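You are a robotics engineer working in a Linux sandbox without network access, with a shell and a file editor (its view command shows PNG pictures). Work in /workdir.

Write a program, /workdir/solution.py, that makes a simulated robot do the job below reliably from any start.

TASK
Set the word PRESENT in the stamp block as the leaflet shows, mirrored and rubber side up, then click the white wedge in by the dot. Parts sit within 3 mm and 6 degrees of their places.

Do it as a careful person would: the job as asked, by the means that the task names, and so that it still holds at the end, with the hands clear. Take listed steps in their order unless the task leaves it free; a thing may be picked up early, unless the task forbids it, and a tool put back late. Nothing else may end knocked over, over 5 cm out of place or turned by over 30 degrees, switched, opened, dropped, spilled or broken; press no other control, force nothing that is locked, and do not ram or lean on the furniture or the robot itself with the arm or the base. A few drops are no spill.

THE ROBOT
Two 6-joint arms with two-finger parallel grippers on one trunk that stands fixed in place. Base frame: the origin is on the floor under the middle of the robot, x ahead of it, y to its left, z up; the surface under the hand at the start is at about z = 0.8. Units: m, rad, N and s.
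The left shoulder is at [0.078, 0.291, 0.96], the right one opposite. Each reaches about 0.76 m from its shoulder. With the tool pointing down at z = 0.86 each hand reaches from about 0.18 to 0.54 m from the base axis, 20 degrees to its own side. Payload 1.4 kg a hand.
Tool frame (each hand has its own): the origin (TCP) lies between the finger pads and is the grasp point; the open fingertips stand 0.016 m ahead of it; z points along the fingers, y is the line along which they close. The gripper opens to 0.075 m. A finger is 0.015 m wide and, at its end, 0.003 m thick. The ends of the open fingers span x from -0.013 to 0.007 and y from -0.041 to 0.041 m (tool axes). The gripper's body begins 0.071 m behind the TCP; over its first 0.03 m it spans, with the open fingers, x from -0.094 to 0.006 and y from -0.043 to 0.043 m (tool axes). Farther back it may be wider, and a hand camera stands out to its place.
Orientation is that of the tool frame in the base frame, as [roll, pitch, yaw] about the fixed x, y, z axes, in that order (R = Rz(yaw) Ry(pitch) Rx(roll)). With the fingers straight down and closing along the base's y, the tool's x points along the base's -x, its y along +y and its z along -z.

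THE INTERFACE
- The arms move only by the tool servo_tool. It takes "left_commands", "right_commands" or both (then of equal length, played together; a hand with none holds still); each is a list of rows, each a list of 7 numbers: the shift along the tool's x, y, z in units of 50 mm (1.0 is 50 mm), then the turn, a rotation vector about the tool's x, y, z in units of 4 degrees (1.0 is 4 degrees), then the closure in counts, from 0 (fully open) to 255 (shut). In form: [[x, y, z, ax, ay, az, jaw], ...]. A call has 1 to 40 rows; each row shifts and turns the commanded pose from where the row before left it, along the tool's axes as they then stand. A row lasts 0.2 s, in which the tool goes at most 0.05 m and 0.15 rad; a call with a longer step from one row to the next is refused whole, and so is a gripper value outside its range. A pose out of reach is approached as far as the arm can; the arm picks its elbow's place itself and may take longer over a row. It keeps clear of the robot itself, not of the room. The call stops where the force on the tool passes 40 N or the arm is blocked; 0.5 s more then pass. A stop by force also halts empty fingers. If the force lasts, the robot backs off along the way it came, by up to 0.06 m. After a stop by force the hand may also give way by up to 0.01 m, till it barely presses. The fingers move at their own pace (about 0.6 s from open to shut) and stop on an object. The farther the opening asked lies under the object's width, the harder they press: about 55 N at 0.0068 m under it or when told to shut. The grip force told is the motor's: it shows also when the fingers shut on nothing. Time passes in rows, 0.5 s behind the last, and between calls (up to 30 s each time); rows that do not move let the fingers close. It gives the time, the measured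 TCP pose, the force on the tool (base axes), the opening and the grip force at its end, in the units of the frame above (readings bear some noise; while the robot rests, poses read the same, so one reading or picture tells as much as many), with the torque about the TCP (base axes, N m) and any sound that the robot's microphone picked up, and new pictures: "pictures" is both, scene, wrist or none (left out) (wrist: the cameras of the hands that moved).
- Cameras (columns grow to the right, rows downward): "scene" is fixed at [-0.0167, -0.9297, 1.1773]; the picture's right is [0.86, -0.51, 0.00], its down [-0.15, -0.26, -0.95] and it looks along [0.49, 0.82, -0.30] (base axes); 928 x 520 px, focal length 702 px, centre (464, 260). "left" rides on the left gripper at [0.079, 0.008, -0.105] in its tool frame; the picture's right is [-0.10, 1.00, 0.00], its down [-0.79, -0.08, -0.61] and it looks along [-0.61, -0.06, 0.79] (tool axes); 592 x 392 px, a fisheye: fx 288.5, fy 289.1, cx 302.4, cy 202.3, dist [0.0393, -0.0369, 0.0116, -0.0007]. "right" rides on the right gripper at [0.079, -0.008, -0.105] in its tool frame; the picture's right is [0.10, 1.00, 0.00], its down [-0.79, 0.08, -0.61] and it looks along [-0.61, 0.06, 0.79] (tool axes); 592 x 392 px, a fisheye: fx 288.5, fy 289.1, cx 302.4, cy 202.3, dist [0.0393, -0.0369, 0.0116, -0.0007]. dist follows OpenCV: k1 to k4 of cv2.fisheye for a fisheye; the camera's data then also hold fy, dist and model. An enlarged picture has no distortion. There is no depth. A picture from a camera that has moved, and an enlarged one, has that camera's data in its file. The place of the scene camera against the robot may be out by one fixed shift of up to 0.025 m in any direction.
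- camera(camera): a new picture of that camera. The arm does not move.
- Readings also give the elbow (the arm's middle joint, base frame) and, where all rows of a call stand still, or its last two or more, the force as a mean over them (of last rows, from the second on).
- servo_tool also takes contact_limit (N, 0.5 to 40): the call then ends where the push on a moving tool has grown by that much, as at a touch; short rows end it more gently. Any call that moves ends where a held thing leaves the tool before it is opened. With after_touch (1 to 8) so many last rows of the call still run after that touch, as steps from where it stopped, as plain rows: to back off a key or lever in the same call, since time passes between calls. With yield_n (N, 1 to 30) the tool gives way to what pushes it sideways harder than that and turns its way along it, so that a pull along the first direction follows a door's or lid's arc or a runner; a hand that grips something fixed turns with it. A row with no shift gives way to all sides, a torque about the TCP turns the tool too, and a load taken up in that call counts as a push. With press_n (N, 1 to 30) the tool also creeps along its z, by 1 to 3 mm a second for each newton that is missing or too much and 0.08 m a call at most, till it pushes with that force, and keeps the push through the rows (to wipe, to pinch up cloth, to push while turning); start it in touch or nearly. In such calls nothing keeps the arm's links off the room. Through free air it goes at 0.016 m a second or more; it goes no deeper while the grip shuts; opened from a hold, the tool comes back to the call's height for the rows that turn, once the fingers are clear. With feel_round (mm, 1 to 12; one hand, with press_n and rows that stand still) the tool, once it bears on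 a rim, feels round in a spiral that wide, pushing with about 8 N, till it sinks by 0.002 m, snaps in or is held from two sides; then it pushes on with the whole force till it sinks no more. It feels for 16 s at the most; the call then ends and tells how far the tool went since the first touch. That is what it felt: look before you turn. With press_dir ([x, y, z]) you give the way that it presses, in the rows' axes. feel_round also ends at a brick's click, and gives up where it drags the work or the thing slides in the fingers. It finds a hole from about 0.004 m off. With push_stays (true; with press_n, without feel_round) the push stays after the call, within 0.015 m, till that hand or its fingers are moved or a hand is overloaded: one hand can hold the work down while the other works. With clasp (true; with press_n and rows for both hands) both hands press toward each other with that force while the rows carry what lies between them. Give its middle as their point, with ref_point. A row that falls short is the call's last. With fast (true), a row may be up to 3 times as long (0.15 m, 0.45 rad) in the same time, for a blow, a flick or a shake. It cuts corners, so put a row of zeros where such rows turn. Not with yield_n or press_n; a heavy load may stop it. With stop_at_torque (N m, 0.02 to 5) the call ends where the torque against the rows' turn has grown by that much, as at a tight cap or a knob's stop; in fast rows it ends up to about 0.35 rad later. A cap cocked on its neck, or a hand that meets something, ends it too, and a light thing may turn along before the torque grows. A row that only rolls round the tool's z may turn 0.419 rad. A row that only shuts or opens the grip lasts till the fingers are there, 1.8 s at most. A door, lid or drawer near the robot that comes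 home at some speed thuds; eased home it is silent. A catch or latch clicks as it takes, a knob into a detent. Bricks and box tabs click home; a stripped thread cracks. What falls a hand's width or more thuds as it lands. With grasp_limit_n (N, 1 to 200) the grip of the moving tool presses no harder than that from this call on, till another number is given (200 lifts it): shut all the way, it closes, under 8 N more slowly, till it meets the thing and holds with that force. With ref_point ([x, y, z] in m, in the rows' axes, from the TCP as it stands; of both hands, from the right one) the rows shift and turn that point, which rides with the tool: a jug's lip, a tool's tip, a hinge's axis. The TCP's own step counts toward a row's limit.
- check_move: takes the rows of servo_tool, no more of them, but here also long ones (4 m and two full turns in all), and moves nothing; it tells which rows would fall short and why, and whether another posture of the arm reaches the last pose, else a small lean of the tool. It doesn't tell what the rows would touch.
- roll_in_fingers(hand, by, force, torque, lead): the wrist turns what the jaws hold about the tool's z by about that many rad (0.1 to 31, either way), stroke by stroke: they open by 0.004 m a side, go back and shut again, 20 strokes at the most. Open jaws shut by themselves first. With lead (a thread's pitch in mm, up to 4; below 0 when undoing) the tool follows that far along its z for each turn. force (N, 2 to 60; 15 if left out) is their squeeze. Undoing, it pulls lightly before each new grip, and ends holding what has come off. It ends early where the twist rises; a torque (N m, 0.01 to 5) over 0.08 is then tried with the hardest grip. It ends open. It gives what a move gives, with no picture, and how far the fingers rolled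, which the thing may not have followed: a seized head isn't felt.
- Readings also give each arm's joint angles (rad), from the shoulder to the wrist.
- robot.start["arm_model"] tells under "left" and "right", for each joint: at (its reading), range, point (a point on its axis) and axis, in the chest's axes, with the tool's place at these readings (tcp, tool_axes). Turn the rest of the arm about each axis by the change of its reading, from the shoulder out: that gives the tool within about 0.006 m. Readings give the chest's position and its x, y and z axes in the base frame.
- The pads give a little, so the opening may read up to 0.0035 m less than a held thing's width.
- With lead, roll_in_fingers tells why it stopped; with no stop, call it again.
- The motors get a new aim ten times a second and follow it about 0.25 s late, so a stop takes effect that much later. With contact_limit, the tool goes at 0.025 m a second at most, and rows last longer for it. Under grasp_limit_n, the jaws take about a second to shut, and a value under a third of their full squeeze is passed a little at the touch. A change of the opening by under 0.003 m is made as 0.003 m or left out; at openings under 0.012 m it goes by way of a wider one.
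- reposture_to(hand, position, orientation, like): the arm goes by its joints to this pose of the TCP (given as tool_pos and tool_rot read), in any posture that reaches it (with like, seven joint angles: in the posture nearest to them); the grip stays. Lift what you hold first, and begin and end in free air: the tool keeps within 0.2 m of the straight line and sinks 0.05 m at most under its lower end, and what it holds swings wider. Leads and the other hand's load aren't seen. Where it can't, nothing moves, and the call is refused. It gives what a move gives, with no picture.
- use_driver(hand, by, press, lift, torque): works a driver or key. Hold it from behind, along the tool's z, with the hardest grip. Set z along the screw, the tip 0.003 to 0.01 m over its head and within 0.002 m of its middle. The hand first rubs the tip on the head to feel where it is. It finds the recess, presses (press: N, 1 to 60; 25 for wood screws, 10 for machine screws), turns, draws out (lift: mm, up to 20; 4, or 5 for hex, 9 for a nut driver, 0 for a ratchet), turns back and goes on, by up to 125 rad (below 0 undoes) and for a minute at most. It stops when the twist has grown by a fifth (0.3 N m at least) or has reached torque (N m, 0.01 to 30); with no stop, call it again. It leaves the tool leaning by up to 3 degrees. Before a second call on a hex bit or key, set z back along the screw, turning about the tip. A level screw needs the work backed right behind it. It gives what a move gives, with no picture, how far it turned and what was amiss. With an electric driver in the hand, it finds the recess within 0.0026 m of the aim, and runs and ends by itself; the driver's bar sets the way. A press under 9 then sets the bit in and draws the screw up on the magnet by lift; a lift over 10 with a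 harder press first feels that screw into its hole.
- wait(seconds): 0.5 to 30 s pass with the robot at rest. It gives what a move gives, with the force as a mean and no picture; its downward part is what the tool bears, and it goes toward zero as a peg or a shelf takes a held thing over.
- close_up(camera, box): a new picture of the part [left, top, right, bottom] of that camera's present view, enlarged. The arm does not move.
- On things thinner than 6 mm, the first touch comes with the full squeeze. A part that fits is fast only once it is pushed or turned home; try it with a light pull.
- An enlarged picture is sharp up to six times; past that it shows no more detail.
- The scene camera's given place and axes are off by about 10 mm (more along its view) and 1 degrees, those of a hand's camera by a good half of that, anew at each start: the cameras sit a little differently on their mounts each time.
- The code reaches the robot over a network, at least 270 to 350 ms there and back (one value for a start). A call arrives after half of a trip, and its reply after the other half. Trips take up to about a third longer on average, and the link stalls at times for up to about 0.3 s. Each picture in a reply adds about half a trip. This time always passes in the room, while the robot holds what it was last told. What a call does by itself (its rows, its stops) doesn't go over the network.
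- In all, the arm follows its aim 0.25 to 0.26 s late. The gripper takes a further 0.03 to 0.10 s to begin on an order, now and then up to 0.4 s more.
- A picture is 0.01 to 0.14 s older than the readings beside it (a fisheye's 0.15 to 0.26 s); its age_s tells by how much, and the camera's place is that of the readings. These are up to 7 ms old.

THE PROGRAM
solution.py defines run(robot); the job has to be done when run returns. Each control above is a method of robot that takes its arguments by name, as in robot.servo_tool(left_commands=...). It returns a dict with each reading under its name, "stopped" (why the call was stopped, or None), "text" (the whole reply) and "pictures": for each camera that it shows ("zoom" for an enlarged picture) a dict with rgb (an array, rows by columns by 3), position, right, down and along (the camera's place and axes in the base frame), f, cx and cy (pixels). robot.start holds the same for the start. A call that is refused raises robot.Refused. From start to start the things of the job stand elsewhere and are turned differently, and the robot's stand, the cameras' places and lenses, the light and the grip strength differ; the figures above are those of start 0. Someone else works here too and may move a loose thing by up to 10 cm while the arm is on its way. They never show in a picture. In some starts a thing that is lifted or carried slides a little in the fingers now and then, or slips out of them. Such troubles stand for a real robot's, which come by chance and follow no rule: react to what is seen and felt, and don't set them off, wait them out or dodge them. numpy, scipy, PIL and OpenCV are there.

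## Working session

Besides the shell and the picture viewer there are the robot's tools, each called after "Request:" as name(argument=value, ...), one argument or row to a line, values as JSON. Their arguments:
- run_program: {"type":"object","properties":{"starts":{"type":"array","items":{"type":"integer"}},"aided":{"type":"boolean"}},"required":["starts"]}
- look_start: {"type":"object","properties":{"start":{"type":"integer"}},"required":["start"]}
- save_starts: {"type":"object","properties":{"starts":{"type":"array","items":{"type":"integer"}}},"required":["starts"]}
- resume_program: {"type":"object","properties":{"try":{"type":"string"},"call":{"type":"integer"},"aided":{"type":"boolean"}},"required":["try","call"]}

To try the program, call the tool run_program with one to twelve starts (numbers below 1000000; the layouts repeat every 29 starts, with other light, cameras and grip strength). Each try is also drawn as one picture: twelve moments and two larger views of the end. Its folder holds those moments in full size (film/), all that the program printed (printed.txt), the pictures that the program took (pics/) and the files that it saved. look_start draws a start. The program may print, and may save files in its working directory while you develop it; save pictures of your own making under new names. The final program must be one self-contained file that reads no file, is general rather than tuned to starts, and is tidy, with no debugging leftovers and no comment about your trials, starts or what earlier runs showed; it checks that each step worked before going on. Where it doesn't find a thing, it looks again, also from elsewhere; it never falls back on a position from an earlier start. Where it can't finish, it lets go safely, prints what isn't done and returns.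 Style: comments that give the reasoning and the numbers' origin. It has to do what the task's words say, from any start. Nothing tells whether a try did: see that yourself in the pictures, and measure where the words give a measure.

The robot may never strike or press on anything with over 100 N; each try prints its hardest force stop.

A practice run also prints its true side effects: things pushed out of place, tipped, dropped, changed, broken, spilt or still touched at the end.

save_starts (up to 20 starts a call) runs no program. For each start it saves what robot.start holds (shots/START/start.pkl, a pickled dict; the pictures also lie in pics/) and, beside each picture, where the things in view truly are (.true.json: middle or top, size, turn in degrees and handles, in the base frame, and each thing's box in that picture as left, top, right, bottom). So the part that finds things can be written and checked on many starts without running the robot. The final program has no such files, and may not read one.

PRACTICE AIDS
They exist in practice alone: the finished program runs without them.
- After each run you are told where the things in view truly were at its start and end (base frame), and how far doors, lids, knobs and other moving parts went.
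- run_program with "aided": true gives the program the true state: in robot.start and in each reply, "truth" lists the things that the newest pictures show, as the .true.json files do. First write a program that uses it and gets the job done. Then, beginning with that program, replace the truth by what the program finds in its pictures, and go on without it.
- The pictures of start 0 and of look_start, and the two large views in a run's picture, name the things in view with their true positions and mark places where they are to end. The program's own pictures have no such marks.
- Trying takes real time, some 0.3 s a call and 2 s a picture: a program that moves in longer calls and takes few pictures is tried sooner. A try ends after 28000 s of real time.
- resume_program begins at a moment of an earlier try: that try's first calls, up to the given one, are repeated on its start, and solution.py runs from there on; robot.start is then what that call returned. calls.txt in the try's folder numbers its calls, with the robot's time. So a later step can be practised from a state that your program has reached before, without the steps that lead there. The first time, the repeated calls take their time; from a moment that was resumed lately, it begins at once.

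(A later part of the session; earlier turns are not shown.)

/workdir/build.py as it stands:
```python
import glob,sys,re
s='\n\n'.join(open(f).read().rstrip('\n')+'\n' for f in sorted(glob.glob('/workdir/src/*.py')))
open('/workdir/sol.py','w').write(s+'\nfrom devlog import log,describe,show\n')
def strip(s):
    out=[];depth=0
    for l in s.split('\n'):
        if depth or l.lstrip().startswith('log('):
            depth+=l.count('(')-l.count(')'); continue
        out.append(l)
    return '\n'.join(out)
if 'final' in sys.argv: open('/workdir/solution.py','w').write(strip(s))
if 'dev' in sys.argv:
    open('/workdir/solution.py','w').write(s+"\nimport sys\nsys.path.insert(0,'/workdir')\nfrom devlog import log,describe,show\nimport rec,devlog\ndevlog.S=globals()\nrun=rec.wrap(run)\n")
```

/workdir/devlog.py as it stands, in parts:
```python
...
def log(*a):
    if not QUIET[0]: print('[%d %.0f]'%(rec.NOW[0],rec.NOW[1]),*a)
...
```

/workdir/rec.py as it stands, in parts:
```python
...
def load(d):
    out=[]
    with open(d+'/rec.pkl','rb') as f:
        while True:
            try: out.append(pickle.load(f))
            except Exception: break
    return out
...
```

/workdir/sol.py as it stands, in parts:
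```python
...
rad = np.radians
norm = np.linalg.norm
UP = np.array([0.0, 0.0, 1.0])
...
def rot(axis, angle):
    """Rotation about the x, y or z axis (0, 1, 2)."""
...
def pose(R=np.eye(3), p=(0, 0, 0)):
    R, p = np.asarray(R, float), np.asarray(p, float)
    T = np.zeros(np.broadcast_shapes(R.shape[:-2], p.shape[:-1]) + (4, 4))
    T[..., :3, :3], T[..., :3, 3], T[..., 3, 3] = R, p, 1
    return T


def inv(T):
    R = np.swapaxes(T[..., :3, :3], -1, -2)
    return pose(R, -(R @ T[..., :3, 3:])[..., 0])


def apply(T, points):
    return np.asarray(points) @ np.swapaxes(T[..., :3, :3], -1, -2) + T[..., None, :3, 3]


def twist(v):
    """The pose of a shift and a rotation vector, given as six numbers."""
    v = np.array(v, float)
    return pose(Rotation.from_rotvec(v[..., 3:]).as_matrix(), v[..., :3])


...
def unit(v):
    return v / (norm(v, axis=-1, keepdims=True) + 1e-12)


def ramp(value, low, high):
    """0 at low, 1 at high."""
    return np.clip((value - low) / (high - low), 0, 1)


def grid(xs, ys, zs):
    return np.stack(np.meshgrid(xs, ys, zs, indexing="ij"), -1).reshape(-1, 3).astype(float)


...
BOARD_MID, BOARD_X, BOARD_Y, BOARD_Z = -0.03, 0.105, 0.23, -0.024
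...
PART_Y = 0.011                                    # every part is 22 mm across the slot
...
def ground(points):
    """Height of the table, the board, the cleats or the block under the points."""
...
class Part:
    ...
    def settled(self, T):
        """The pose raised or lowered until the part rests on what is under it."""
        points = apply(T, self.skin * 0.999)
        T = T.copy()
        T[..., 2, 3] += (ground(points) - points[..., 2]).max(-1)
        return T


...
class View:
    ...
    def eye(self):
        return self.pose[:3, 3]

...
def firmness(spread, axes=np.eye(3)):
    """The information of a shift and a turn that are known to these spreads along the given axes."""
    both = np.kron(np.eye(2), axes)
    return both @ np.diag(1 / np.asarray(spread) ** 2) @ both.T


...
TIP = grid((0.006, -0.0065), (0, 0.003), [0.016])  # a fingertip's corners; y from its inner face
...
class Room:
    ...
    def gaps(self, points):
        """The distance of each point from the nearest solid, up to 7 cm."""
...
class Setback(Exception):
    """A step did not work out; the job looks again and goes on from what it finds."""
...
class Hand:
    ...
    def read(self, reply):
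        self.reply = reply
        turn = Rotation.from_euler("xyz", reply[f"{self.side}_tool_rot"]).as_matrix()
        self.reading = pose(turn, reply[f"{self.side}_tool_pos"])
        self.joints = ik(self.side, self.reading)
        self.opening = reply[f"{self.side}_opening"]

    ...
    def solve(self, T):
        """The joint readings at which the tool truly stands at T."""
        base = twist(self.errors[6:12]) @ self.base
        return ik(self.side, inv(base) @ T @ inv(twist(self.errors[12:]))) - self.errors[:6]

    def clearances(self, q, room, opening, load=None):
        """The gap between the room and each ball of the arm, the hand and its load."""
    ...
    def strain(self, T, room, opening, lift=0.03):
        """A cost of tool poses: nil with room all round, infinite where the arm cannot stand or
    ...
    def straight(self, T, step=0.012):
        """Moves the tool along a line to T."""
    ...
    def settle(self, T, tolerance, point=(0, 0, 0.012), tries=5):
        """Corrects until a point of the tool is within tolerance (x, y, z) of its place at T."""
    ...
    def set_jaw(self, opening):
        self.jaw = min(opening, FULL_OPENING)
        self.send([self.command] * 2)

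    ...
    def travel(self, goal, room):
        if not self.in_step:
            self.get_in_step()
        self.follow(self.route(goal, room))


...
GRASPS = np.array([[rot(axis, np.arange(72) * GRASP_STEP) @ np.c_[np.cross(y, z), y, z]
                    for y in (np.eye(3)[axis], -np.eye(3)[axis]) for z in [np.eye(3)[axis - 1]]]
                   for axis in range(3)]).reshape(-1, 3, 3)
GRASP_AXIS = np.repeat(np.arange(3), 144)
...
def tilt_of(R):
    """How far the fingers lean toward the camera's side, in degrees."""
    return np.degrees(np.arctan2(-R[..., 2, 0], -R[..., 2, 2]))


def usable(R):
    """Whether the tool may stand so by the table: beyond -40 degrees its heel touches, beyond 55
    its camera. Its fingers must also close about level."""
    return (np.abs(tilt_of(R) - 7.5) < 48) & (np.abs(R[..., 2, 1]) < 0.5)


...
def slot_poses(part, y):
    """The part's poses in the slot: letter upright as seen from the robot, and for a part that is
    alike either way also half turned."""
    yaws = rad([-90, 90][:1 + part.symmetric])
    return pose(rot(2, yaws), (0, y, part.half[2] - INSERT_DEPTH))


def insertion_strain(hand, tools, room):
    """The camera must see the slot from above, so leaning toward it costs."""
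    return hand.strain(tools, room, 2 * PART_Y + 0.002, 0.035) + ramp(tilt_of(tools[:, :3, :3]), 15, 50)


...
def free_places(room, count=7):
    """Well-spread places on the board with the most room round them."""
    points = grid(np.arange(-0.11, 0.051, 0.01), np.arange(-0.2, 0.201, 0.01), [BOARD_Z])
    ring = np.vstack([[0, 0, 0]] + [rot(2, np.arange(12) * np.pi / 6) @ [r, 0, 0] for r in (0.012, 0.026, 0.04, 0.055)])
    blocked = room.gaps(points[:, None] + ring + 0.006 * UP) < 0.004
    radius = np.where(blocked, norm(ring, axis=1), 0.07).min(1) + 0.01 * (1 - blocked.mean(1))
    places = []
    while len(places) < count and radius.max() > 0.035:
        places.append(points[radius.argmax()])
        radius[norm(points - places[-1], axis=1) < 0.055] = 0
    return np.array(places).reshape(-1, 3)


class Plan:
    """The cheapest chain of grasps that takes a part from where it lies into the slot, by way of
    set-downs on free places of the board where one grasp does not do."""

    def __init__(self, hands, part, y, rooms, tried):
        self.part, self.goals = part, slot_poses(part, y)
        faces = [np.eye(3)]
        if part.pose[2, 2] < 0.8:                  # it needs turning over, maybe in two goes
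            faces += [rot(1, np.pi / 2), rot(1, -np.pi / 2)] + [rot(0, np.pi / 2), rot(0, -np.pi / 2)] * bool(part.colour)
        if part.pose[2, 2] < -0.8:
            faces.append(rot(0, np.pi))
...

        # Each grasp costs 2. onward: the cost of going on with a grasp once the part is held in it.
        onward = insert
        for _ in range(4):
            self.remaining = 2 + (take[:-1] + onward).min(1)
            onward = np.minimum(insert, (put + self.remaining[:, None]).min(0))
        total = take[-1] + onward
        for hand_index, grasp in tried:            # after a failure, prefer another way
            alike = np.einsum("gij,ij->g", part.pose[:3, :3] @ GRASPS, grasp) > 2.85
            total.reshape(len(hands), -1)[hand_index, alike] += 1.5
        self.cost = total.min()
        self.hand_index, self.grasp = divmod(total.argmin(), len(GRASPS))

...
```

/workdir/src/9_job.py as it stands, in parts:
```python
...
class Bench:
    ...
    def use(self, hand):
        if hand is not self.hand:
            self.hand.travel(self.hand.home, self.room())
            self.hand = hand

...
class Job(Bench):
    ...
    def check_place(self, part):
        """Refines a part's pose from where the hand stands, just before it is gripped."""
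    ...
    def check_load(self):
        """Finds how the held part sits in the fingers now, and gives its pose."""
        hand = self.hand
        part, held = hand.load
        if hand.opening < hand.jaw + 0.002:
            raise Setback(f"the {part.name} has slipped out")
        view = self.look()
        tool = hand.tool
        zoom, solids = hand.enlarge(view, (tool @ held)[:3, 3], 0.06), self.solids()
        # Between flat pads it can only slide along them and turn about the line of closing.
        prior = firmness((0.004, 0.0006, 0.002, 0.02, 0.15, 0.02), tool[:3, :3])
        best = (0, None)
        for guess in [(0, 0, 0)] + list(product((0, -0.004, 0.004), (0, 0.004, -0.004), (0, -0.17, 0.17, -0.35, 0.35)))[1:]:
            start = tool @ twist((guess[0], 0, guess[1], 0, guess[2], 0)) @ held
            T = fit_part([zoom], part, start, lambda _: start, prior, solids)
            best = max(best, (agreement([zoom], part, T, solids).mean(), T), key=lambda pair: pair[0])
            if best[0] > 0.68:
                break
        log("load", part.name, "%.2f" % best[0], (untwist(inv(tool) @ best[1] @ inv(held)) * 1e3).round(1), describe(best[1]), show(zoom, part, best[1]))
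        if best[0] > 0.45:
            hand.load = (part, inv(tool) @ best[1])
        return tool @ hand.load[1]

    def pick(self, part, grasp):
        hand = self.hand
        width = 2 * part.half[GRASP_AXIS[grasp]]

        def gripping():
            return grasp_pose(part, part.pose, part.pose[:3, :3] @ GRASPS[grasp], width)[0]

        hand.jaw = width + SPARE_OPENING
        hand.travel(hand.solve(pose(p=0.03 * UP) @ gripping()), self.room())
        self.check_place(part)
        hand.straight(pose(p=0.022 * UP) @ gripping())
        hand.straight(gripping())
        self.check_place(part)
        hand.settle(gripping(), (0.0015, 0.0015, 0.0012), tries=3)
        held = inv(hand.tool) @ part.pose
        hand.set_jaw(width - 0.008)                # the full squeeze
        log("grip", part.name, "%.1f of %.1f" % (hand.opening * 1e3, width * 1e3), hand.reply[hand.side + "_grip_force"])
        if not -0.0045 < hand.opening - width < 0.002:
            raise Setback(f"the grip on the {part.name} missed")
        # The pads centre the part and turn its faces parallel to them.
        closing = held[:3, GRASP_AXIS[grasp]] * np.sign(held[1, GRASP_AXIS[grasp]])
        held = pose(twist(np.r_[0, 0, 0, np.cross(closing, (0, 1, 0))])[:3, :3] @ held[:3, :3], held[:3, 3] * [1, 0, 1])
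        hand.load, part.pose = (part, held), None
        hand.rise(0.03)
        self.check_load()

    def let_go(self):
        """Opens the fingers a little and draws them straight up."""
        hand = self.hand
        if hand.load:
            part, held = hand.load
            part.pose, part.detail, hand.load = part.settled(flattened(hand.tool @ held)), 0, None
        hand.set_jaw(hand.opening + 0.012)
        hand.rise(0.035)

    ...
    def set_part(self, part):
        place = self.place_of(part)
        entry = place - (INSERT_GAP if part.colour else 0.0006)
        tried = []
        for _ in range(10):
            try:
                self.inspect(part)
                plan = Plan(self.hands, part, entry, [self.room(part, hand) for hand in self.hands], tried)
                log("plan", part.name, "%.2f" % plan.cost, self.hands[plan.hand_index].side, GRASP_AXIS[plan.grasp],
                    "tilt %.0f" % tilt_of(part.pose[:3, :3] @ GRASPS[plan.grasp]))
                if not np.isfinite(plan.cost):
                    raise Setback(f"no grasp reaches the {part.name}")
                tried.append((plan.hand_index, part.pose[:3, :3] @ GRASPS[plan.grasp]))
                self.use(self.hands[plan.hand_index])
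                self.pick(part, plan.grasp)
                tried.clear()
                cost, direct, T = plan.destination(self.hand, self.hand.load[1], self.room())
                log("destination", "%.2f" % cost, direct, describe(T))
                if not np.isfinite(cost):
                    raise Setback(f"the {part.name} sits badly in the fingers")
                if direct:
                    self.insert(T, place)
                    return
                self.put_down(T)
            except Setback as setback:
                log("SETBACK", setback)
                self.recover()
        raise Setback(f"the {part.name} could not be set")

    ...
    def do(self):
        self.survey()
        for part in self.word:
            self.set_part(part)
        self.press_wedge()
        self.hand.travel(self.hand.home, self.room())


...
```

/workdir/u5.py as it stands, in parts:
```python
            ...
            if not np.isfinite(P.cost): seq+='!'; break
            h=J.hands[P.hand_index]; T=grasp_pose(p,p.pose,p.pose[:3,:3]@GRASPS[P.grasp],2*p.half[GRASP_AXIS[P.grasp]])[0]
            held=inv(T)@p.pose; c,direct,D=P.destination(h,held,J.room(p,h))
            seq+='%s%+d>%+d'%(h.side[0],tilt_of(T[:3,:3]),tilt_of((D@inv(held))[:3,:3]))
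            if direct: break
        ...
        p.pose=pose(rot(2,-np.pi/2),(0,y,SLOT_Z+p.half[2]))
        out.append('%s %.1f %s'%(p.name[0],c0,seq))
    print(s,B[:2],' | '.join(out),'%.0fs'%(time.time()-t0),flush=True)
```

```bash
cd /workdir; cat > src/8_plan.py <<'E'
# ---------------------------------------------------------------------------------------------
# Planning grasps
# ---------------------------------------------------------------------------------------------

GRASP_STEP = rad(5)
SPARE_OPENING = 0.016                              # 8 mm beside each finger on the way down
INSERT_DEPTH = 0.0065                              # deep enough for the slot to guide a part that is let go
INSERT_GAP = 0.005                                 # between a stamp going in and its neighbour
# Turns about the closing line, in grasp steps, from which a part let go still falls onto the face
# that was meant, and their costs. Even the wedge on its narrow foot tips over only at 20 degrees.
ASKEW = [(0, 0.0), (1, 0.3), (-1, 0.3), (2, 0.9), (-2, 0.9)]


class Grasps:
    """All the tool's orientations in a part's frame: the line that it closes along, which way
    round, and its turn about that line. Lines 0 to 2 are the part's axes; the others are the
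    diagonals of its faces, which serve to fetch it from where no hand can stand square to it."""

    def __init__(self, part):
        diagonals = [unit(part.half * signs) for s in (1, -1) for signs in ((1, s, 0), (1, 0, s), (0, 1, s))]
        turns, widths = [], []
        for line in list(np.eye(3)) + diagonals:
            z = np.eye(3)[np.abs(line).argmin()]
            about = Rotation.from_rotvec(np.outer(np.arange(72) * GRASP_STEP, line)).as_matrix()
            turns += [about @ np.c_[np.cross(y, z), y, z] for y in (line, -line)]
            widths.append(np.ptp(part.skin @ line))
        self.turns, self.widths = np.vstack(turns), np.array(widths)
        self.lines = np.repeat(np.arange(len(widths)), 144)


def tilt_of(R):
    """How far the fingers lean toward the camera's side, in degrees."""
    return np.degrees(np.arctan2(-R[..., 2, 0], -R[..., 2, 2]))


def usable(R):
    """Whether the tool may stand so by the table: beyond -40 degrees its heel touches, beyond 55
    its camera. Its fingers must also close about level."""
    return (np.abs(tilt_of(R) - 7.5) < 48) & (np.abs(R[..., 2, 1]) < 0.45)


def grasp_pose(part, T, turn, width, start=None):
    """The tool's pose, turned as given in the part's frame, that takes a part at T by its top
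    11 mm or so; and how far the fingertips then reach below that top. The pads start over the
    part's middle, or at start (part's frame), and are drawn up from there."""
    heights = apply(T, part.skin)[..., 2]
    top, bottom = heights.max(-1), heights.min(-1)
    tips = np.vstack([(TIP + [0, y, 0]) * [1, s, 1] for s in (1, -1) for y in (width / 2, (width + SPARE_OPENING) / 2)])
    tool = T @ pose(turn, turn @ [0.002, 0, -0.01] if start is None else start)
    corners = apply(tool, tips)
    under = np.max([ground(corners + offset) for offset in grid((-0.002, 0.002), (-0.002, 0.002), [0])], 0)
    wanted = bottom + np.clip(top - bottom - 0.011, 0, 0.012)
    rise = np.maximum(wanted - corners[..., 2].min(-1), (under + 0.0035 - corners[..., 2]).max(-1)).clip(0)
    upward = UP - tool[..., :3, 1] * tool[..., 2:3, 1]             # within the plane between the fingers
    tool[..., :3, 3] += upward * (rise / upward[..., 2])[..., None]
    return tool, top - corners[..., 2].min(-1) - rise


def grasp_costs(hand, part, grasps, poses, room):
    """The cost of each grasp for a part at each of the poses."""
    R = poses[:, None, :3, :3] @ grasps.turns
    costs = np.full(R.shape[:2], np.inf)
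    for line, width in enumerate(grasps.widths):
        which, grasp = np.nonzero(usable(R) & (grasps.lines == line))
        if len(which):
            tools, depth = grasp_pose(part, poses[which], grasps.turns[grasp], width)
            costs[which, grasp] = (hand.strain(tools, room, width + SPARE_OPENING)
                                   + np.where(depth > 0.006, ramp(depth, 0.01, 0.006), np.inf)
                                   + 0.3 * ramp(np.abs(tilt_of(tools[:, :3, :3])), 15, 50) ** 2
                                   + 4 * np.abs(tools[:, 2, 1]) + 0.5 * (line == 2) + 1.5 * (line > 2))
    return costs


def slot_poses(part, y):
    """The part's poses in the slot: letter upright as seen from the robot, and for a part that is
    alike either way also half turned."""
    yaws = rad([-90, 90][:1 + part.symmetric])
    return pose(rot(2, yaws), (0, y, part.half[2] - INSERT_DEPTH))


def insertion_strain(hand, tools, room):
    """The camera must see the slot from above, so leaning toward it costs."""
    return hand.strain(tools, room, 2 * PART_Y + 0.002, 0.035) + ramp(tilt_of(tools[:, :3, :3]), 15, 50)


def free_places(room, count=7):
    """Well-spread places on the board with the most room round them."""
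    points = grid(np.arange(-0.11, 0.051, 0.01), np.arange(-0.2, 0.201, 0.01), [BOARD_Z])
    ring = np.vstack([[0, 0, 0]] + [rot(2, np.arange(12) * np.pi / 6) @ [r, 0, 0] for r in (0.012, 0.026, 0.04, 0.055)])
    blocked = room.gaps(points[:, None] + ring + 0.006 * UP) < 0.004
    radius = np.where(blocked, norm(ring, axis=1), 0.07).min(1) + 0.01 * (1 - blocked.mean(1))
    places = []
    while len(places) < count and radius.max() > 0.025:
        places.append(points[radius.argmax()])
        radius[norm(points - places[-1], axis=1) < 0.055] = 0
    return np.array(places).reshape(-1, 3)


class Plan:
    """The cheapest chain of grasps that takes a part from where it lies into the slot, by way of
    set-downs on free places of the board where one grasp does not do."""

    def __init__(self, hands, part, y, rooms, tried):
        self.part, self.goals, grasps = part, slot_poses(part, y), Grasps(part)
        faces = [np.eye(3)]
        if part.pose[2, 2] < 0.8:                  # it needs turning over, maybe in two goes
            faces += [rot(1, np.pi / 2), rot(1, -np.pi / 2)] + [rot(0, np.pi / 2), rot(0, -np.pi / 2)] * bool(part.colour)
        if part.pose[2, 2] < -0.5:
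            faces.append(rot(0, np.pi))
        turns = (rot(2, rad(np.arange(0, 360, 30)))[:, None] @ faces).reshape(-1, 3, 3)
        self.stops = part.settled(pose(turns, free_places(rooms[0])[:, None]).reshape(-1, 4, 4))
        standing = part.settled(pose(p=(-0.08, 0, 0)))

        take, put, insert = [], [], []
        for hand, room in zip(hands, rooms):
            costs = grasp_costs(hand, part, grasps, np.concatenate([self.stops, part.pose[None]]), room)
            take.append(costs)
            by_turn = costs[:-1].reshape(len(self.stops), -1, 72)
            put.append(np.min([np.roll(by_turn, k, 2) + extra for k, extra in ASKEW], 0).reshape(costs[:-1].shape))
            insert.append(np.full(len(grasps.turns), np.inf))
            ok = usable(grasps.turns) & (grasps.lines == 1)
            held = inv(standing) @ grasp_pose(part, standing, grasps.turns[ok], 2 * PART_Y)[0]
            insert[-1][ok] = np.min([insertion_strain(hand, goal @ held, room) for goal in self.goals], 0)
        take, put, insert = np.hstack(take), np.hstack(put), np.hstack(insert)

        # Each grasp costs 2. onward: the cost of going on with a grasp once the part is held in it.
        onward = insert
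        for _ in range(4):
            self.remaining = 2 + (take[:-1] + onward).min(1)
            onward = np.minimum(insert, (put + self.remaining[:, None]).min(0))
        total = take[-1] + onward
        for hand, turn in tried:                   # after a failure, prefer another way
            alike = np.einsum("gij,ij->g", part.pose[:3, :3] @ grasps.turns, turn) > 2.85
            total.reshape(len(hands), -1)[hands.index(hand), alike] += 1.5
        best = total.argmin()
        grasp = best % len(grasps.turns)
        self.cost, self.hand = total[best], hands[best // len(grasps.turns)]
        self.turn, self.square = grasps.turns[grasp], grasps.lines[grasp] < 3
        self.width = grasps.widths[grasps.lines[grasp]]
        # The fingers must sit high enough on the part for the way that it will stand next, too.
        after = standing if onward[best] == insert[best] else self.stops[(put[:, best] + self.remaining).argmin()]
        self.start = (inv(after) @ grasp_pose(part, after, self.turn, self.width)[0])[:3, 3]

    def tool(self):
        """The tool's pose for the first grasp, from the part's latest pose."""
        return grasp_pose(self.part, self.part.pose, self.turn, self.width, self.start)[0]

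    def destination(self, held, room):
        """For the part as it truly sits in the hand: the cost of going on, whether that is straight
        into the slot, and the pose to bring it to."""
        across = abs(held[1, 1]) > 0.97            # held by the faces that meet the slot's walls
        direct = insertion_strain(self.hand, self.goals @ inv(held), room) if across else [np.inf]
        options = [(np.min(direct), True, self.goals[np.argmin(direct)])]
        for k, extra in ASKEW:
            turned = inv(held)[:3, :3] @ rot(1, k * GRASP_STEP) @ held[:3, :3]
            poses = self.part.settled(self.stops @ pose(turned))
            tools = poses @ inv(held)
            ok = np.flatnonzero(usable(tools[:, :3, :3]) & np.isfinite(self.remaining))
            if len(ok):
                costs = self.hand.strain(tools[ok], room, self.width + 0.012) + extra + self.remaining[ok]
                options.append((costs.min(), False, poses[ok[costs.argmin()]]))
        return min(options, key=lambda option: option[0])
E
python3 - <<'E'
s=open('/workdir/u5.py').read()
s=s.replace("h=J.hands[P.hand_index]; T=grasp_pose(p,p.pose,p.pose[:3,:3]@GRASPS[P.grasp],2*p.half[GRASP_AXIS[P.grasp]])[0]","h=P.hand; T=P.tool(); g=h.clearances(h.solve(T),J.room(p,h),P.width+SPARE_OPENING).min()")
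s=s.replace("P.destination(h,held,J.room(p,h))","P.destination(held,J.room(p,h))")
s=s.replace("(h.side[0],tilt_of","(h.side[0]+'D'*(not P.square)+('[%.0f]'%(g*1e3) if g<.002 else ''),tilt_of")
s=s.replace("out.append('%s %.1f %s'%(p.name[0],c0,seq))","out+=['%s %.1f %s'%(p.name[0],c0,seq)]*int(c0>2.9 or '[' in seq or not p.colour)")
open('/workdir/u5.py','w').write(s)
s=open('/workdir/src/9_job.py').read()
a=s.index("    def pick("); b=s.index("    def let_go")
s=s[:a]+'''    def pick(self, plan):
        hand, part = self.hand, plan.part
        hand.jaw = plan.width + SPARE_OPENING
        hand.travel(hand.solve(pose(p=0.03 * UP) @ plan.tool()), self.room())
        self.check_place(part)
        hand.straight(pose(p=0.022 * UP) @ plan.tool())
        hand.straight(plan.tool())
        self.check_place(part)
        hand.settle(plan.tool(), (0.0015, 0.0015, 0.0012), tries=3)
        held = inv(hand.tool) @ part.pose
        hand.set_jaw(plan.width - 0.009)           # the full squeeze
        log("grip", part.name, "%.1f of %.1f" % (hand.opening * 1e3, plan.width * 1e3), hand.reply[hand.side + "_grip_force"])
        if not -0.0045 < hand.opening - plan.width < 0.002:
            raise Setback(f"the grip on the {part.name} missed")
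        # The pads centre the part and turn its faces parallel to them.
        squaring = twist(np.r_[0, 0, 0, np.cross(held[:3, :3] @ plan.turn[:, 1], (0, 1, 0)) * plan.square])
        hand.load, part.pose = (part, pose(squaring[:3, :3] @ held[:3, :3], held[:3, 3] * [1, 0, 1])), None
        hand.rise(0.03)
        self.check_load()

'''+s[b:]
s=s.replace('''        prior = firmness((0.004, 0.0006, 0.002, 0.02, 0.15, 0.02), tool[:3, :3])''','''        play = 0.02 if np.abs(held[1, :3]).max() > 0.97 else 0.15
        prior = firmness((0.004, 0.0006, 0.002, play, 0.15, play), tool[:3, :3])''')
a=s.index('''                log("plan"'''); b=s.index('''                log("destination"''')
s=s[:a]+'''                log("plan", part.name, "%.2f" % plan.cost, plan.hand.side, plan.turn[:, 1], "tilt %.0f" % tilt_of(plan.tool()[:3, :3]))
                if not np.isfinite(plan.cost):
                    raise Setback(f"no grasp reaches the {part.name}")
                tried.append((plan.hand, plan.tool()[:3, :3]))
                self.use(plan.hand)
                self.pick(plan)
                tried.clear()
                cost, direct, T = plan.destination(self.hand.load[1], self.room())
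'''+s[b:]
open('/workdir/src/9_job.py','w').write(s)
E
python3 build.py dev; timeout 550 python3 u5.py
```

```text
0 [0.505 0.04 ] S 4.8 r-15>-15l+54>-35l+20>+20 | w 2.2 r+50>-40 8s
1 [ 0.505 -0.06 ] w 5.0 r+49>-35r+50>-39 5s
2 [ 0.505 -0.06 ] N 4.8 r-15>-15r-34>+55r+19>+19 | w 6.7 r+49>-40r+50>-40 8s
3 [0.505 0.09 ] E 3.7 l-24>+55l+10>+10 | S 4.9 r[1]+45>+45l+55>-35 | w 5.7 l[1]+35>+35r-35>+55 9s
4 [ 0.455 -0.06 ] w 2.0 r[-0]+50>-40 4s
5 [ 0.455 -0.11 ] w 5.1 r+24>+24r+50>-40 5s
6 [ 0.555 -0.06 ] w 4.5 r+20>+20r+50>-40 6s
7 [ 0.555 -0.11 ] N 2.7 r[2]-20>-20r+55>-34 | S 3.3 r+49>-40r+34>+34 | w 4.5 r+30>-5r+50>-40 10s
8 [ 0.455 -0.01 ] S 4.8 r+15>+15l-35>+55 | w 5.8 l+50>-39r+50>-40 10s
9 [0.505 0.04 ] w 4.8 r+20>+20r+50>-40 5s
10 [ 0.505 -0.01 ] S 4.9 r-20>-20l+55>-35r+25>+25 | w 1.9 r+50>-40 7s
11 [ 0.505 -0.01 ] w 4.6 r+30>+30r+50>-40 6s
12 [0.455 0.09 ] R 3.4 l-24>+55l+14>+14 | w 5.1 l+25>+25r-35>+55 8s
13 [ 0.455 -0.06 ] w 4.6 r+15>+15r+55>-35r+15>+15 5s
14 [0.455 0.09 ] w 4.0 l+50>-40l+15>+15 5s
15 [0.455 0.09 ] N 3.3 r+40>-40l+14>+14 | w 1.2 r+14>+14 6s
16 [ 0.505 -0.11 ] w 1.9 r+50>-40 4s
17 [ 0.505 -0.06 ] w 5.6 r+15>+50r-34>+54 5s
18 [0.505 0.04 ] N 5.1 rD+19>+19l+14>+14 | w 5.0 r+30>+30r+50>-40r+25>+25 8s
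19 [ 0.455 -0.01 ] N 3.7 r+15>+15r-35>+55 | w 1.9 r+50>-40 9s
20 [ 0.455 -0.01 ] N 4.5 r+15>+15r-34>+54r+15>+15 | S 5.3 r+45>+45l-34>+55 | w 4.5 r+20>+20r+50>-40 13s
21 [ 0.455 -0.01 ] w 4.2 r+45>-40r+14>+14 6s
22 [0.505 0.09 ] N 5.2 rD+29>+29l+14>+14 | E 3.8 l-29>+55l+15>+14 | w 5.1 r+20>+20r-34>+55 7s
23 [ 0.555 -0.06 ] w 1.9 r+50>-40 4s
24 [ 0.505 -0.01 ] S 3.1 r+49>-40r+24>+24 | w 4.5 r+20>+20r+50>-40 6s
25 [ 0.505 -0.06 ] N 1.6 r[-0]-35>+55 | w 1.9 r+50>-40 5s
26 [0.505 0.04 ] w 6.6 r+49>-35r+50>-39 5s
27 [ 0.505 -0.11 ] w 5.7 r+20>+20r+50>-39 5s
28 [0.505 0.09 ] w 5.1 r+20>+20r-34>+55 6s
```

Request:
run_program(
  starts=[4,9],
  aided=true,
)

```text
start 4: the program ran to its end; ended at 674 s after 598 calls; force stops 0; side effects: none; picture: runs/009_start4/film.png
truly, at the start (base frame, m): orange letter stamp middle [0.42, -0.195, 0.821], turned -82.0 degrees; blue letter stamp middle [0.527, -0.22, 0.821], turned -39.0 degrees; red letter stamp middle [0.402, -0.086, 0.821], turned 0.0 degrees; green letter stamp middle [0.347, -0.216, 0.821], turned -105.0 degrees; red letter stamp middle [0.44, 0.14, 0.821], turned -28.0 degrees; yellow letter stamp middle [0.323, 0.021, 0.821], turned -42.0 degrees; teal letter stamp middle [0.42, 0.075, 0.821], turned -97.0 degrees; locking wedge middle [0.509, -0.16, 0.816], turned 180.0 degrees; purple letter stamp middle [0.365, 0.13, 0.821], turned -78.0 degrees; pink letter stamp middle [0.363, -0.06, 0.821], turned -95.0 degrees; type board middle [0.425, -0.06, 0.808], turned -90.0 degrees; stamp block middle [0.455, -0.06, 0.821], turned -90.0 degrees; gesso jar lid middle [0.588, 0.152, 0.807], turned -90.0 degrees; felt pen cap middle [0.616, -0.27, 0.806], turned -6.0 degrees; gesso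 jar middle [0.638, 0.072, 0.843], turned -90.0 degrees; felt pen middle [0.609, -0.323, 0.806], turned -6.0 degrees
truly, at the end (base frame, m): orange letter stamp middle [0.455, 0.0, 0.835], turned 90.0 degrees; blue letter stamp middle [0.454, -0.019, 0.835], turned 90.0 degrees; red letter stamp middle [0.454, -0.038, 0.838], turned -90.0 degrees; green letter stamp middle [0.455, -0.053, 0.835], turned -90.0 degrees; red letter stamp middle [0.455, -0.069, 0.835], turned -90.0 degrees; yellow letter stamp middle [0.455, -0.086, 0.835], turned -90.0 degrees; teal letter stamp middle [0.455, -0.105, 0.835], turned -90.0 degrees; locking wedge middle [0.509, -0.16, 0.816], turned 180.0 degrees; stamp block middle [0.455, -0.059, 0.821], turned -90.0 degrees; type board middle [0.425, -0.06, 0.808], turned -90.0 degrees; pink letter stamp middle [0.363, -0.06, 0.821], turned -95.0 degrees; gesso jar middle [0.638, 0.072, 0.843], turned -90.0 degrees; felt pen cap middle [0.616, -0.27, 0.806], turned -6.0 degrees; purple letter stamp middle [0.365, 0.13, 0.821], turned -78.0 degrees; gesso jar lid middle [0.588, 0.152, 0.807], turned -90.0 degrees; pen cap middle [0.677, 0.139, 0.807], turned 92.0 degrees
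Traceback (most recent call last):
  File "/workdir/rec.py", line 36, in run
    try: fn(Rec(robot))
         ~~^^^^^^^^^^^^
  File "solution.py", line 1770, in run
    Job(robot).do()
    ~~~~~~~~~~~~~^^
  File "solution.py", line 1764, in do
    self.set_part(part)
    ~~~~~~~~~~~~~^^^^^^
  File "solution.py", line 1720, in set_part
    raise Setback(f"the {part.name} could not be set")
<run_path>.Setback: the wedge could not be set

<run_path>.Setback: the wedge could not be set
real 1762 s, cpu 50 s

start 9: the program ran to its end; ended at 1484 s after 1234 calls; force stops 0; side effects: type e2 is still touched; picture: runs/009_start9/film.png
truly, at the start (base frame, m): orange letter stamp middle [0.444, -0.11, 0.821], turned 64.0 degrees; blue letter stamp middle [0.535, -0.189, 0.821], turned 140.0 degrees; red letter stamp middle [0.428, -0.023, 0.821], turned 4.0 degrees; green letter stamp middle [0.4, -0.179, 0.821], turned 89.0 degrees; red letter stamp middle [0.565, 0.188, 0.821], turned -12.0 degrees; yellow letter stamp middle [0.413, 0.115, 0.821], turned -84.0 degrees; teal letter stamp middle [0.495, 0.173, 0.821], turned -24.0 degrees; locking wedge middle [0.512, -0.09, 0.816], turned 4.0 degrees; stamp leaflet middle [0.468, -0.485, 0.933], turned -88.0 degrees; purple letter stamp middle [0.415, 0.23, 0.821], turned -78.0 degrees; pink letter stamp middle [0.413, 0.04, 0.821], turned -95.0 degrees; type board middle [0.475, 0.04, 0.808], turned -90.0 degrees; stamp block middle [0.505, 0.04, 0.821], turned -90.0 degrees; round brush middle [0.44, -0.735, 0.804], turned 95.0 degrees; gesso jar lid middle [0.638, 0.252, 0.807], turned -90.0 degrees; gesso jar middle [0.688, 0.172, 0.843], turned -90.0 degrees
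truly, at the end (base frame, m): orange letter stamp middle [0.51, 0.098, 0.835], turned -90.0 degrees; blue letter stamp middle [0.51, 0.06, 0.835], turned -91.0 degrees; red letter stamp middle [0.517, -0.003, 0.889], turned -92.0 degrees; green letter stamp middle [0.51, 0.022, 0.83], turned 97.0 degrees; red letter stamp middle [0.51, 0.042, 0.835], turned -91.0 degrees; yellow letter stamp middle [0.417, 0.113, 0.821], turned -84.0 degrees; teal letter stamp middle [0.499, 0.171, 0.821], turned -24.0 degrees; locking wedge middle [0.516, -0.092, 0.816], turned 4.0 degrees; stamp block middle [0.51, 0.038, 0.821], turned -90.0 degrees; type board middle [0.479, 0.038, 0.808], turned -90.0 degrees; pink letter stamp middle [0.417, 0.038, 0.821], turned -95.0 degrees; felt pen cap middle [0.666, -0.17, 0.806], turned -6.0 degrees; gesso jar middle [0.688, 0.172, 0.843], turned -90.0 degrees; purple letter stamp middle [0.419, 0.228, 0.821], turned -78.0 degrees; felt pen middle [0.659, -0.223, 0.806], turned -6.0 degrees; gesso jar lid middle [0.638, 0.252, 0.807], turned -90.0 degrees
^^^^^^^^^^^^^^^^^^^^^^^^^^^^^^^^^^
  File "solution.py", line 1639, in put_down
    self.carry(pose(p=0.022 * UP) @ T)
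    ~~~~~~~~~~^^^^^^^^^^^^^^^^^^^^^^^^
  File "solution.py", line 1635, in carry
    hand.travel(hand.solve(T @ inv(hand.load[1])), self.room())
    ~~~~~~~~~~~^^^^^^^^^^^^^^^^^^^^^^^^^^^^^^^^^^^^^^^^^^^^^^^^
  File "solution.py", line 1160, in travel
    self.follow(self.route(goal, room))
                ~~~~~~~~~~^^^^^^^^^^^^
  File "solution.py", line 1155, in route
    raise Setback(f"the {self.side} arm has no free way")
<run_path>.Setback: the right arm has no free way

<run_path>.Setback: the right arm has no free way
real 3504 s, cpu 100 s
```

```bash
cd /workdir; wc runs/009_start*/log.txt; grep -v '^\[[0-9 ]*\]   \(settle\|place\)' runs/009_start4/log.txt | cut -c1-170 | head -150
```

```text
   649   8597  42228 runs/009_start4/log.txt
  1428  19227  95066 runs/009_start9/log.txt
  2077  27824 137294 total
[11 13] leaflet [-0.012 -0.487] 1.332577331583058
[11 13]   adopt T 0.61 (-34.2 -136.3 -12.0) yaw -81 tilt 0
[11 13]   adopt E 0.67 (-14.3 199.3 -12.0) yaw -28 tilt 0
[11 13]   adopt S 0.58 (-106.3 -156.9 -12.0) yaw 75 tilt 0
[11 13]   adopt E 0.63 (-52.0 -26.3 -12.0) yaw 5 tilt 0
[11 13]   adopt R 0.71 (-131.3 81.2 -12.0) yaw -44 tilt 0
[11 13]   adopt P 0.66 (-34.3 134.5 -12.0) yaw -100 tilt 0
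[11 13]   adopt wedge 0.51 (-92.7 188.5 -13.0) yaw -170 tilt 90
[11 13]   adopt L 0.63 (-91.0 -0.5 -12.0) yaw -95 tilt 0
[11 13]   adopt A 0.62 (-88.8 189.6 -12.0) yaw -79 tilt 0
[13 20]   gone A [-0.089  0.19  -0.012]
[16 26]   adopt T 0.73 (-34.9 -135.2 -12.0) yaw -80 tilt 0
[16 26]   adopt S 0.71 (-108.6 -156.1 -12.0) yaw -106 tilt 0
[16 26]   adopt A 0.54 (-91.0 193.4 -12.0) yaw 11 tilt 0
[18 28]   adopt T 0.70 (-35.1 -134.8 -12.1) yaw -82 tilt 0
[18 28]   adopt E 0.71 (-53.0 -25.7 -12.1) yaw -1 tilt 0
[18 28]   adopt L 0.64 (-92.1 0.2 -12.0) yaw 86 tilt 0
[18 28]   adopt N 0.58 (72.8 -160.8 -12.0) yaw 140 tilt 0
[19 28] inspect T right 0.79 rival 0.69 (-34.8 -134.6 -12.1) yaw -82 tilt 0 
[19 28] plan T 0.23 right [ 0. -1.  0.] tilt 15
[21 35]   adopt N 0.80 (72.0 -159.6 -11.9) yaw 141 tilt 3
[21 35]   adopt S 0.74 (-108.6 -155.9 -12.2) yaw -106 tilt 0
[22 35] check T 0.80 1.0 
[26 38] check T 0.73 0.7 
[29 43] grip T 21.1 of 22.0 40.7
[32 44] load T 0.68 [-4.8  0.2  1.5 -0.5 83.4  1.9] (-37.0 -132.4 17.2) yaw -83 tilt 5 
[32 44] destination 0.35 True (0.0 54.6 5.5) yaw -90 tilt 0
[34 48]   adopt E 0.78 (-53.1 -23.2 -12.1) yaw 1 tilt 0
[34 48]   adopt E 0.69 (-15.3 205.3 -12.1) yaw -25 tilt 0
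[35 48] load T 0.73 [  0.7   0.1  -3.6  -1.4 530.3   8.4] (-3.9 43.6 33.1) yaw -90 tilt 31 
[38 53]   adopt E 0.73 (-54.1 -24.4 -12.4) yaw 0 tilt 0
[38 53]   adopt R 0.68 (-127.1 75.0 -12.2) yaw -45 tilt 180
[39 53] load T 0.71 [   0.1   -0.    -0.8   -1.1 -241.5    1.7] (-2.3 55.5 16.1) yaw -90 tilt 14 
[39 53] over [-2.4  3.7  1.5] [13.6  0.7  0.1]
[42 57]   adopt L 0.71 (-94.2 2.8 -12.0) yaw -95 tilt 0
[42 57]   adopt A 0.61 (-87.8 185.8 -12.0) yaw 103 tilt 180
[43 57] load T 0.76 [-0.4 -0.   0.5  2.  -2.3 -0.9] (1.3 54.6 14.3) yaw -90 tilt 0 
[43 57] over [ 1.3  0.1 -0.7] [ 0.3 -0.  -0.1]
[48 61] load T 0.74 [ 0.6  0.  -0.9  4.   1.6 -5.2] (-0.7 53.1 14.9) yaw -90 tilt 0 
[48 61] over [-0.7 -1.5 -0.1] [-0.1 -0.4  0.2]
[51 64] load T 0.74 [  -1.8   -0.     1.9    5.  -291.8   -5. ] (-0.5 60.5 9.3) yaw -90 tilt 17 
[51 64] down [-0.5  9.4  4.3] [16.6 -0.1 -0. ] [-2.2, -1.4, 3.3]
[54 67] load T 0.67 [ 2.   0.  -5.4 -3.7 32.1  3.8] (0.1 52.0 17.7) yaw -90 tilt 2 
[54 67] over [ 0.  -3.   2.7] [-1.7  0.4  0.2]
[58 70] load T 0.67 [  3.6   0.   -2.2  -2.1 100.3   1.1] (-0.7 49.5 14.7) yaw -90 tilt 6 
[58 70] over [-0.7 -6.3 -0.2] [-5.9  0.1 -0.2]
[63 75] load T 0.73 [  -0.4    0.     0.4    1.3 -342.8   -1.5] (-0.7 57.9 15.2) yaw -90 tilt 20 
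[63 75] over [-0.8  7.4  0.9] [19.8  0.1  0.1]
[68 80] load T 0.67 [  2.5   0.1  -1.2  -0.8 520.8   9.5] (2.4 49.1 20.4) yaw -91 tilt 29 
[68 80] over [  2.5 -11.4   6.9] [-29.3  -0.5  -0.7]
[73 86] load T 0.68 [ -1.9  -0.1   4.5  -3.6 112.3   8.1] (4.7 57.1 12.7) yaw -91 tilt 6 
[73 86] down [4.8 1.3 7.3] [-5.6 -0.5 -0.8] [-2.5, -3.0, 7.6]
[79 92] load T 0.71 [  -0.6    0.     0.2   -0.8 -234.1   -3.4] (-4.3 57.3 13.3) yaw -89 tilt 13 
[79 92] over [-4.4  5.5 -1.4] [13.3  0.6  0.6]
[83 95] load T 0.75 [ -0.5  -0.   -1.2  -1.5 -65.1  -5.5] (0.7 56.4 16.6) yaw -90 tilt 4 
[83 95] over [0.7 2.6 1.6] [ 3.6 -0.1  0.5]
[88 99] load T 0.70 [  0.7  -0.4   4.1   0.7 492.5  -4.9] (-0.3 50.7 12.1) yaw -90 tilt 28 
[88 99] over [-0.2 -9.6 -1.5] [-28.2  -0.3   0. ]
[92 103] load T 0.70 [  -4.7    0.2    4.9    1.8 -341.6   -1.9] (-1.0 65.9 17.7) yaw -90 tilt 20 
[92 103] over [-1.  15.3  3.4] [19.5  0.1  0. ]
[97 108] load T 0.71 [ 0.6  0.1 -0.9  0.2  3.3  2.9] (1.4 56.9 11.0) yaw -90 tilt 1 
[97 108] down [1.5 2.5 5.5] [ 0.8 -0.5  0.2] [-3.7, -0.7, 0.8]
[100 111] load T 0.76 [ 0.3  0.  -0.4  0.9 -0.2  0. ] (0.5 54.3 14.7) yaw -90 tilt 0 
[100 111] over [ 0.5 -0.3 -0.3] [-0.1 -0.1 -0. ]
[105 116] load T 0.73 [-0.3 -0.   0.5  0.  -3.2  0.3] (2.7 57.4 10.8) yaw -90 tilt 1 
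[105 116] down [2.8 2.9 5.3] [ 0.7 -0.6 -0.3] [3.1, 0.5, 8.1]
[105 116] SETBACK the T does not go into the slot
[108 121]   adopt S 0.77 (-108.5 -156.9 -12.2) yaw -105 tilt 0
[109 121] load T 0.81 [   0.6    0.     1.3    3.5 -253.2   -6.7] (-110.0 -76.1 10.3) yaw -90 tilt 14 
[114 128]   adopt T 0.76 (-109.1 -72.8 -12.1) yaw -83 tilt 0
[115 128] inspect T right 0.87 rival 0.77 (-109.3 -72.5 -12.3) yaw -83 tilt 0 
[115 128] plan T 0.10 left [0. 1. 0.] tilt 15
[119 138] check T 0.82 0.9 
[122 142]   adopt L 0.74 (-92.1 -0.4 -12.3) yaw 84 tilt 0
[123 142] check T 0.80 0.4 
[126 147] grip T 21.1 of 22.0 41.4
[129 148] load T 0.72 [-2.4  0.1  0.4 -4.8 28.   0.7] (-108.2 -74.9 19.6) yaw -84 tilt 1 
[129 148] destination 0.21 True (0.0 54.6 5.5) yaw -90 tilt 0
[131 152]   adopt P 0.76 (-35.4 134.7 -12.1) yaw -99 tilt 0
[132 152] load T 0.81 [-2.1 -0.1  1.7 -1.3 55.9  0.6] (2.1 55.9 35.1) yaw -90 tilt 3 
[136 155] load T 0.75 [-0.8 -0.   1.1  2.9  9.3 -2.2] (-0.8 51.0 15.6) yaw -90 tilt 0 
[136 155] over [-0.9 -3.6  0.6] [ 0.4  0.1 -0.3]
[139 157] load T 0.75 [-0.4  0.3  0.4  0.8  3.6  1.6] (0.4 54.6 13.7) yaw -90 tilt 0 
[139 157] over [ 0.4  0.1 -1.3] [ 0.4 -0.1 -0.2]
[142 160] load T 0.76 [ -0.3  -0.2   0.7  -3.5 -15.8   0.9] (0.2 53.7 6.2) yaw -90 tilt 1 
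[142 160] down [ 0.2 -1.1  0.7] [-0.9 -0.2 -0.1] [3.2, -3.8, -0.2]
[145 162] load T 0.68 [ -4.4   0.3   1.1   2.7 574.3  -0.1] (0.5 63.3 2.5) yaw -91 tilt 32 
[145 162] slid [ 0.5 10.1 -7.7] [2.3, -4.8, -0.2]
[151 174] inspect N right 0.86 rival 0.69 (72.1 -160.0 -12.1) yaw -39 tilt 0 
[151 174] plan N 0.11 right [0. 1. 0.] tilt 15
[154 179] check N 0.83 1.2 
[158 182] check N 0.77 0.8 
[160 186] grip N 21.1 of 22.0 42.8
[163 188] load N 0.67 [ -4.2   0.    5.2  -1.5 110.3  -1.3] (74.2 -163.6 11.4) yaw -39 tilt 6 
[163 188] destination 0.18 True (0.0 35.1 5.5) yaw 90 tilt 0
[166 194] load N 0.70 [-0.1  0.   0.3 -1.4 -2.5 -0.4] (1.2 36.4 35.3) yaw 90 tilt 0 
[171 198] load N 0.69 [ 0.1 -0.  -0.1 -1.   2.7  0.3] (0.3 35.9 16.5) yaw 90 tilt 0 
[171 198] over [0.4 0.7 1.5] [-0.1 -0.1  0.1]
[176 203] load N 0.70 [ 1.9  0.1 -2.6 -0.   9.  -1.9] (0.8 33.2 16.6) yaw 90 tilt 1 
[176 203] down [ 0.9 -1.9 11.1] [-0.1 -0.6  0.2] [0.9, -0.3, 11.7]
[182 208] load N 0.71 [ 0.2  0.  -3.6  1.5 46.6 -0.7] (-0.0 32.6 19.9) yaw 90 tilt 3 
[182 208] over [ 0.  -3.1  4.9] [-2.8 -0.1 -0. ]
[187 212] load N 0.70 [  0.1  -0.    3.   -2.1 -57.8   0.9] (0.5 36.0 17.1) yaw 90 tilt 3 
[187 212] over [0.5 1.6 2.1] [ 3.2 -0.  -0.1]
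[192 217] load N 0.70 [-0.3  0.  -3.   1.2 57.2  1. ] (0.7 34.2 19.9) yaw 90 tilt 3 
[192 217] over [ 0.7 -1.5  4.9] [-2.9 -0.1 -0.1]
[197 221] load N 0.69 [  0.1  -0.    3.1  -1.1 -56.5   1.7] (0.7 37.3 17.2) yaw 90 tilt 3 
[197 221] over [0.8 2.9 2.2] [ 3.3 -0.4  0.1]
[202 225] load N 0.68 [  1.4  -0.   -1.3  -2.7 -69.9   0. ] (1.1 37.5 18.1) yaw 90 tilt 5 
[202 225] down [ 1.2  3.4 12.6] [ 5.  -0.4  0. ] [-5.6, -3.9, 8.2]
[208 230] load N 0.69 [ -0.   -0.1  -0.1  -3.5 -12.9   2.9] (1.3 37.1 18.6) yaw 90 tilt 1 
[208 230] over [1.3 2.2 3.6] [ 1.3 -0.  -0. ]
[213 234] load N 0.71 [ 0.1  0.2 -1.4  5.6 34.8 -4.7] (1.1 35.8 19.9) yaw 90 tilt 2 
[213 234] over [1.3 0.3 4.9] [-1.5 -0.8  0.1]
[218 239] load N 0.68 [  0.4  -0.1   0.1  -0.7 209.3  -0.3] (1.5 33.0 19.1) yaw 90 tilt 12 
[218 239] over [ 1.6 -4.5  4.4] [-11.6  -0.4  -0.1]
[223 244] load N 0.72 [  -1.3    0.     1.4    0.5 -136.3    4. ] (1.8 40.1 17.5) yaw 90 tilt 8 
[223 244] over [1.9 6.7 2.6] [ 7.9 -0.3 -0.3]
[228 248] load N 0.69 [ -2.5  -0.    3.9   1.4 -19.5  -3.7] (2.2 44.6 15.3) yaw 90 tilt 3 
[228 248] down [ 2.4 10.1  9.8] [ 2.8 -0.9  0.5] [-4.2, -3.1, 8.2]
[233 253] load N 0.69 [-0.1 -0.   0.1  0.1 -0.1  0.4] (0.1 35.2 14.1) yaw 90 tilt 0 
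[233 253] over [ 0.1 -0.  -0.9] [-0.4  0.1 -0.1]
[238 257] load N 0.70 [-0.2 -0.   0.5  0.9 -7.1  0.6] (0.4 35.6 12.7) yaw 90 tilt 1 
[238 257] down [0.5 0.6 7.2] [ 0.7 -0.5 -0.1] [3.2, -0.6, 10.9]
[238 257] SETBACK the N does not go into the slot
[242 263] load N 0.69 [-0.2  0.   0.4  1.6 -4.3 -2.7] (-111.0 -79.5 9.9) yaw 90 tilt 0 
[247 270]   adopt N 0.78 (-111.8 -79.9 -12.2) yaw 83 tilt 0
[248 270] inspect N right 0.87 rival 0.74 (-112.3 -79.6 -12.3) yaw -97 tilt 0 
[248 270] plan N 0.10 left [0. 1. 0.] tilt 15
[252 281] check N 0.77 1.1 
[256 284] check N 0.79 0.8 
[259 289] grip N 20.8 of 22.0 50.7
[262 291] load N 0.72 [-0.3  0.2  0.7 -6.4 -7.1  4.2] (-109.7 -81.7 25.1) yaw -98 tilt 2 
[262 291] destination 0.02 True (0.0 35.1 5.5) yaw -90 tilt 0
[265 294] load N 0.72 [ 0.2  0.1 -0.3  1.4 -2.1 -0. ] (1.9 36.0 36.0) yaw -90 tilt 1 
[272 300] load N 0.71 [ 0.1  0.  -0.1  0.9  6.4  0.8] (1.7 35.9 20.3) yaw -90 tilt 0 
[272 300] over [1.7 0.8 5.3] [ 0.  -0.1 -0.1]
[277 304] load N 0.72 [ 0.1  0.  -0.1  0.7 -1.5  0.1] (1.7 34.9 20.0) yaw -90 tilt 0 
[277 304] over [ 1.8 -0.2  5. ] [-0.3 -0.4 -0. ]
[282 308] load N 0.73 [ 0.1  0.  -0.1  1.2 -0.7 -0.3] (1.7 33.4 20.1) yaw -90 tilt 1 
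[282 308] over [ 1.8 -1.8  5.1] [-0.5 -0.5  0.1]
[287 312] load N 0.73 [-0.   0.   0.   0.6  1.1 -0.1] (1.7 33.0 20.2) yaw -90 tilt 1 
[287 312] over [ 1.8 -2.2  5.2] [-0.5 -0.5  0.1]
[292 317] load N 0.65 [   1.1    0.2   -0.3   -1.9 -110.9    1.8] (0.7 29.9 3.5) yaw -91 tilt 7 
[292 317] down [ 0.7 -6.6 -1.9] [-6.7 -0.1 -0.5] [-4.1, 3.7, -0.1]
[295 320] load N 0.70 [  1.2  -0.1  -3.5  -3.7 234.3  -4.9] (0.6 44.0 6.9) yaw -90 tilt 12 
[295 320] slid [ 0.7  6.5 -4.9] [-4.8, 3.3, -1.6]
[300 326] inspect E left 0.84 rival 0.76 (-52.9 -27.5 -12.1) yaw -0 tilt 0 
[300 326] plan E 0.13 left [0. 1. 0.] tilt 15
[303 331] check E 0.81 1.6 
```

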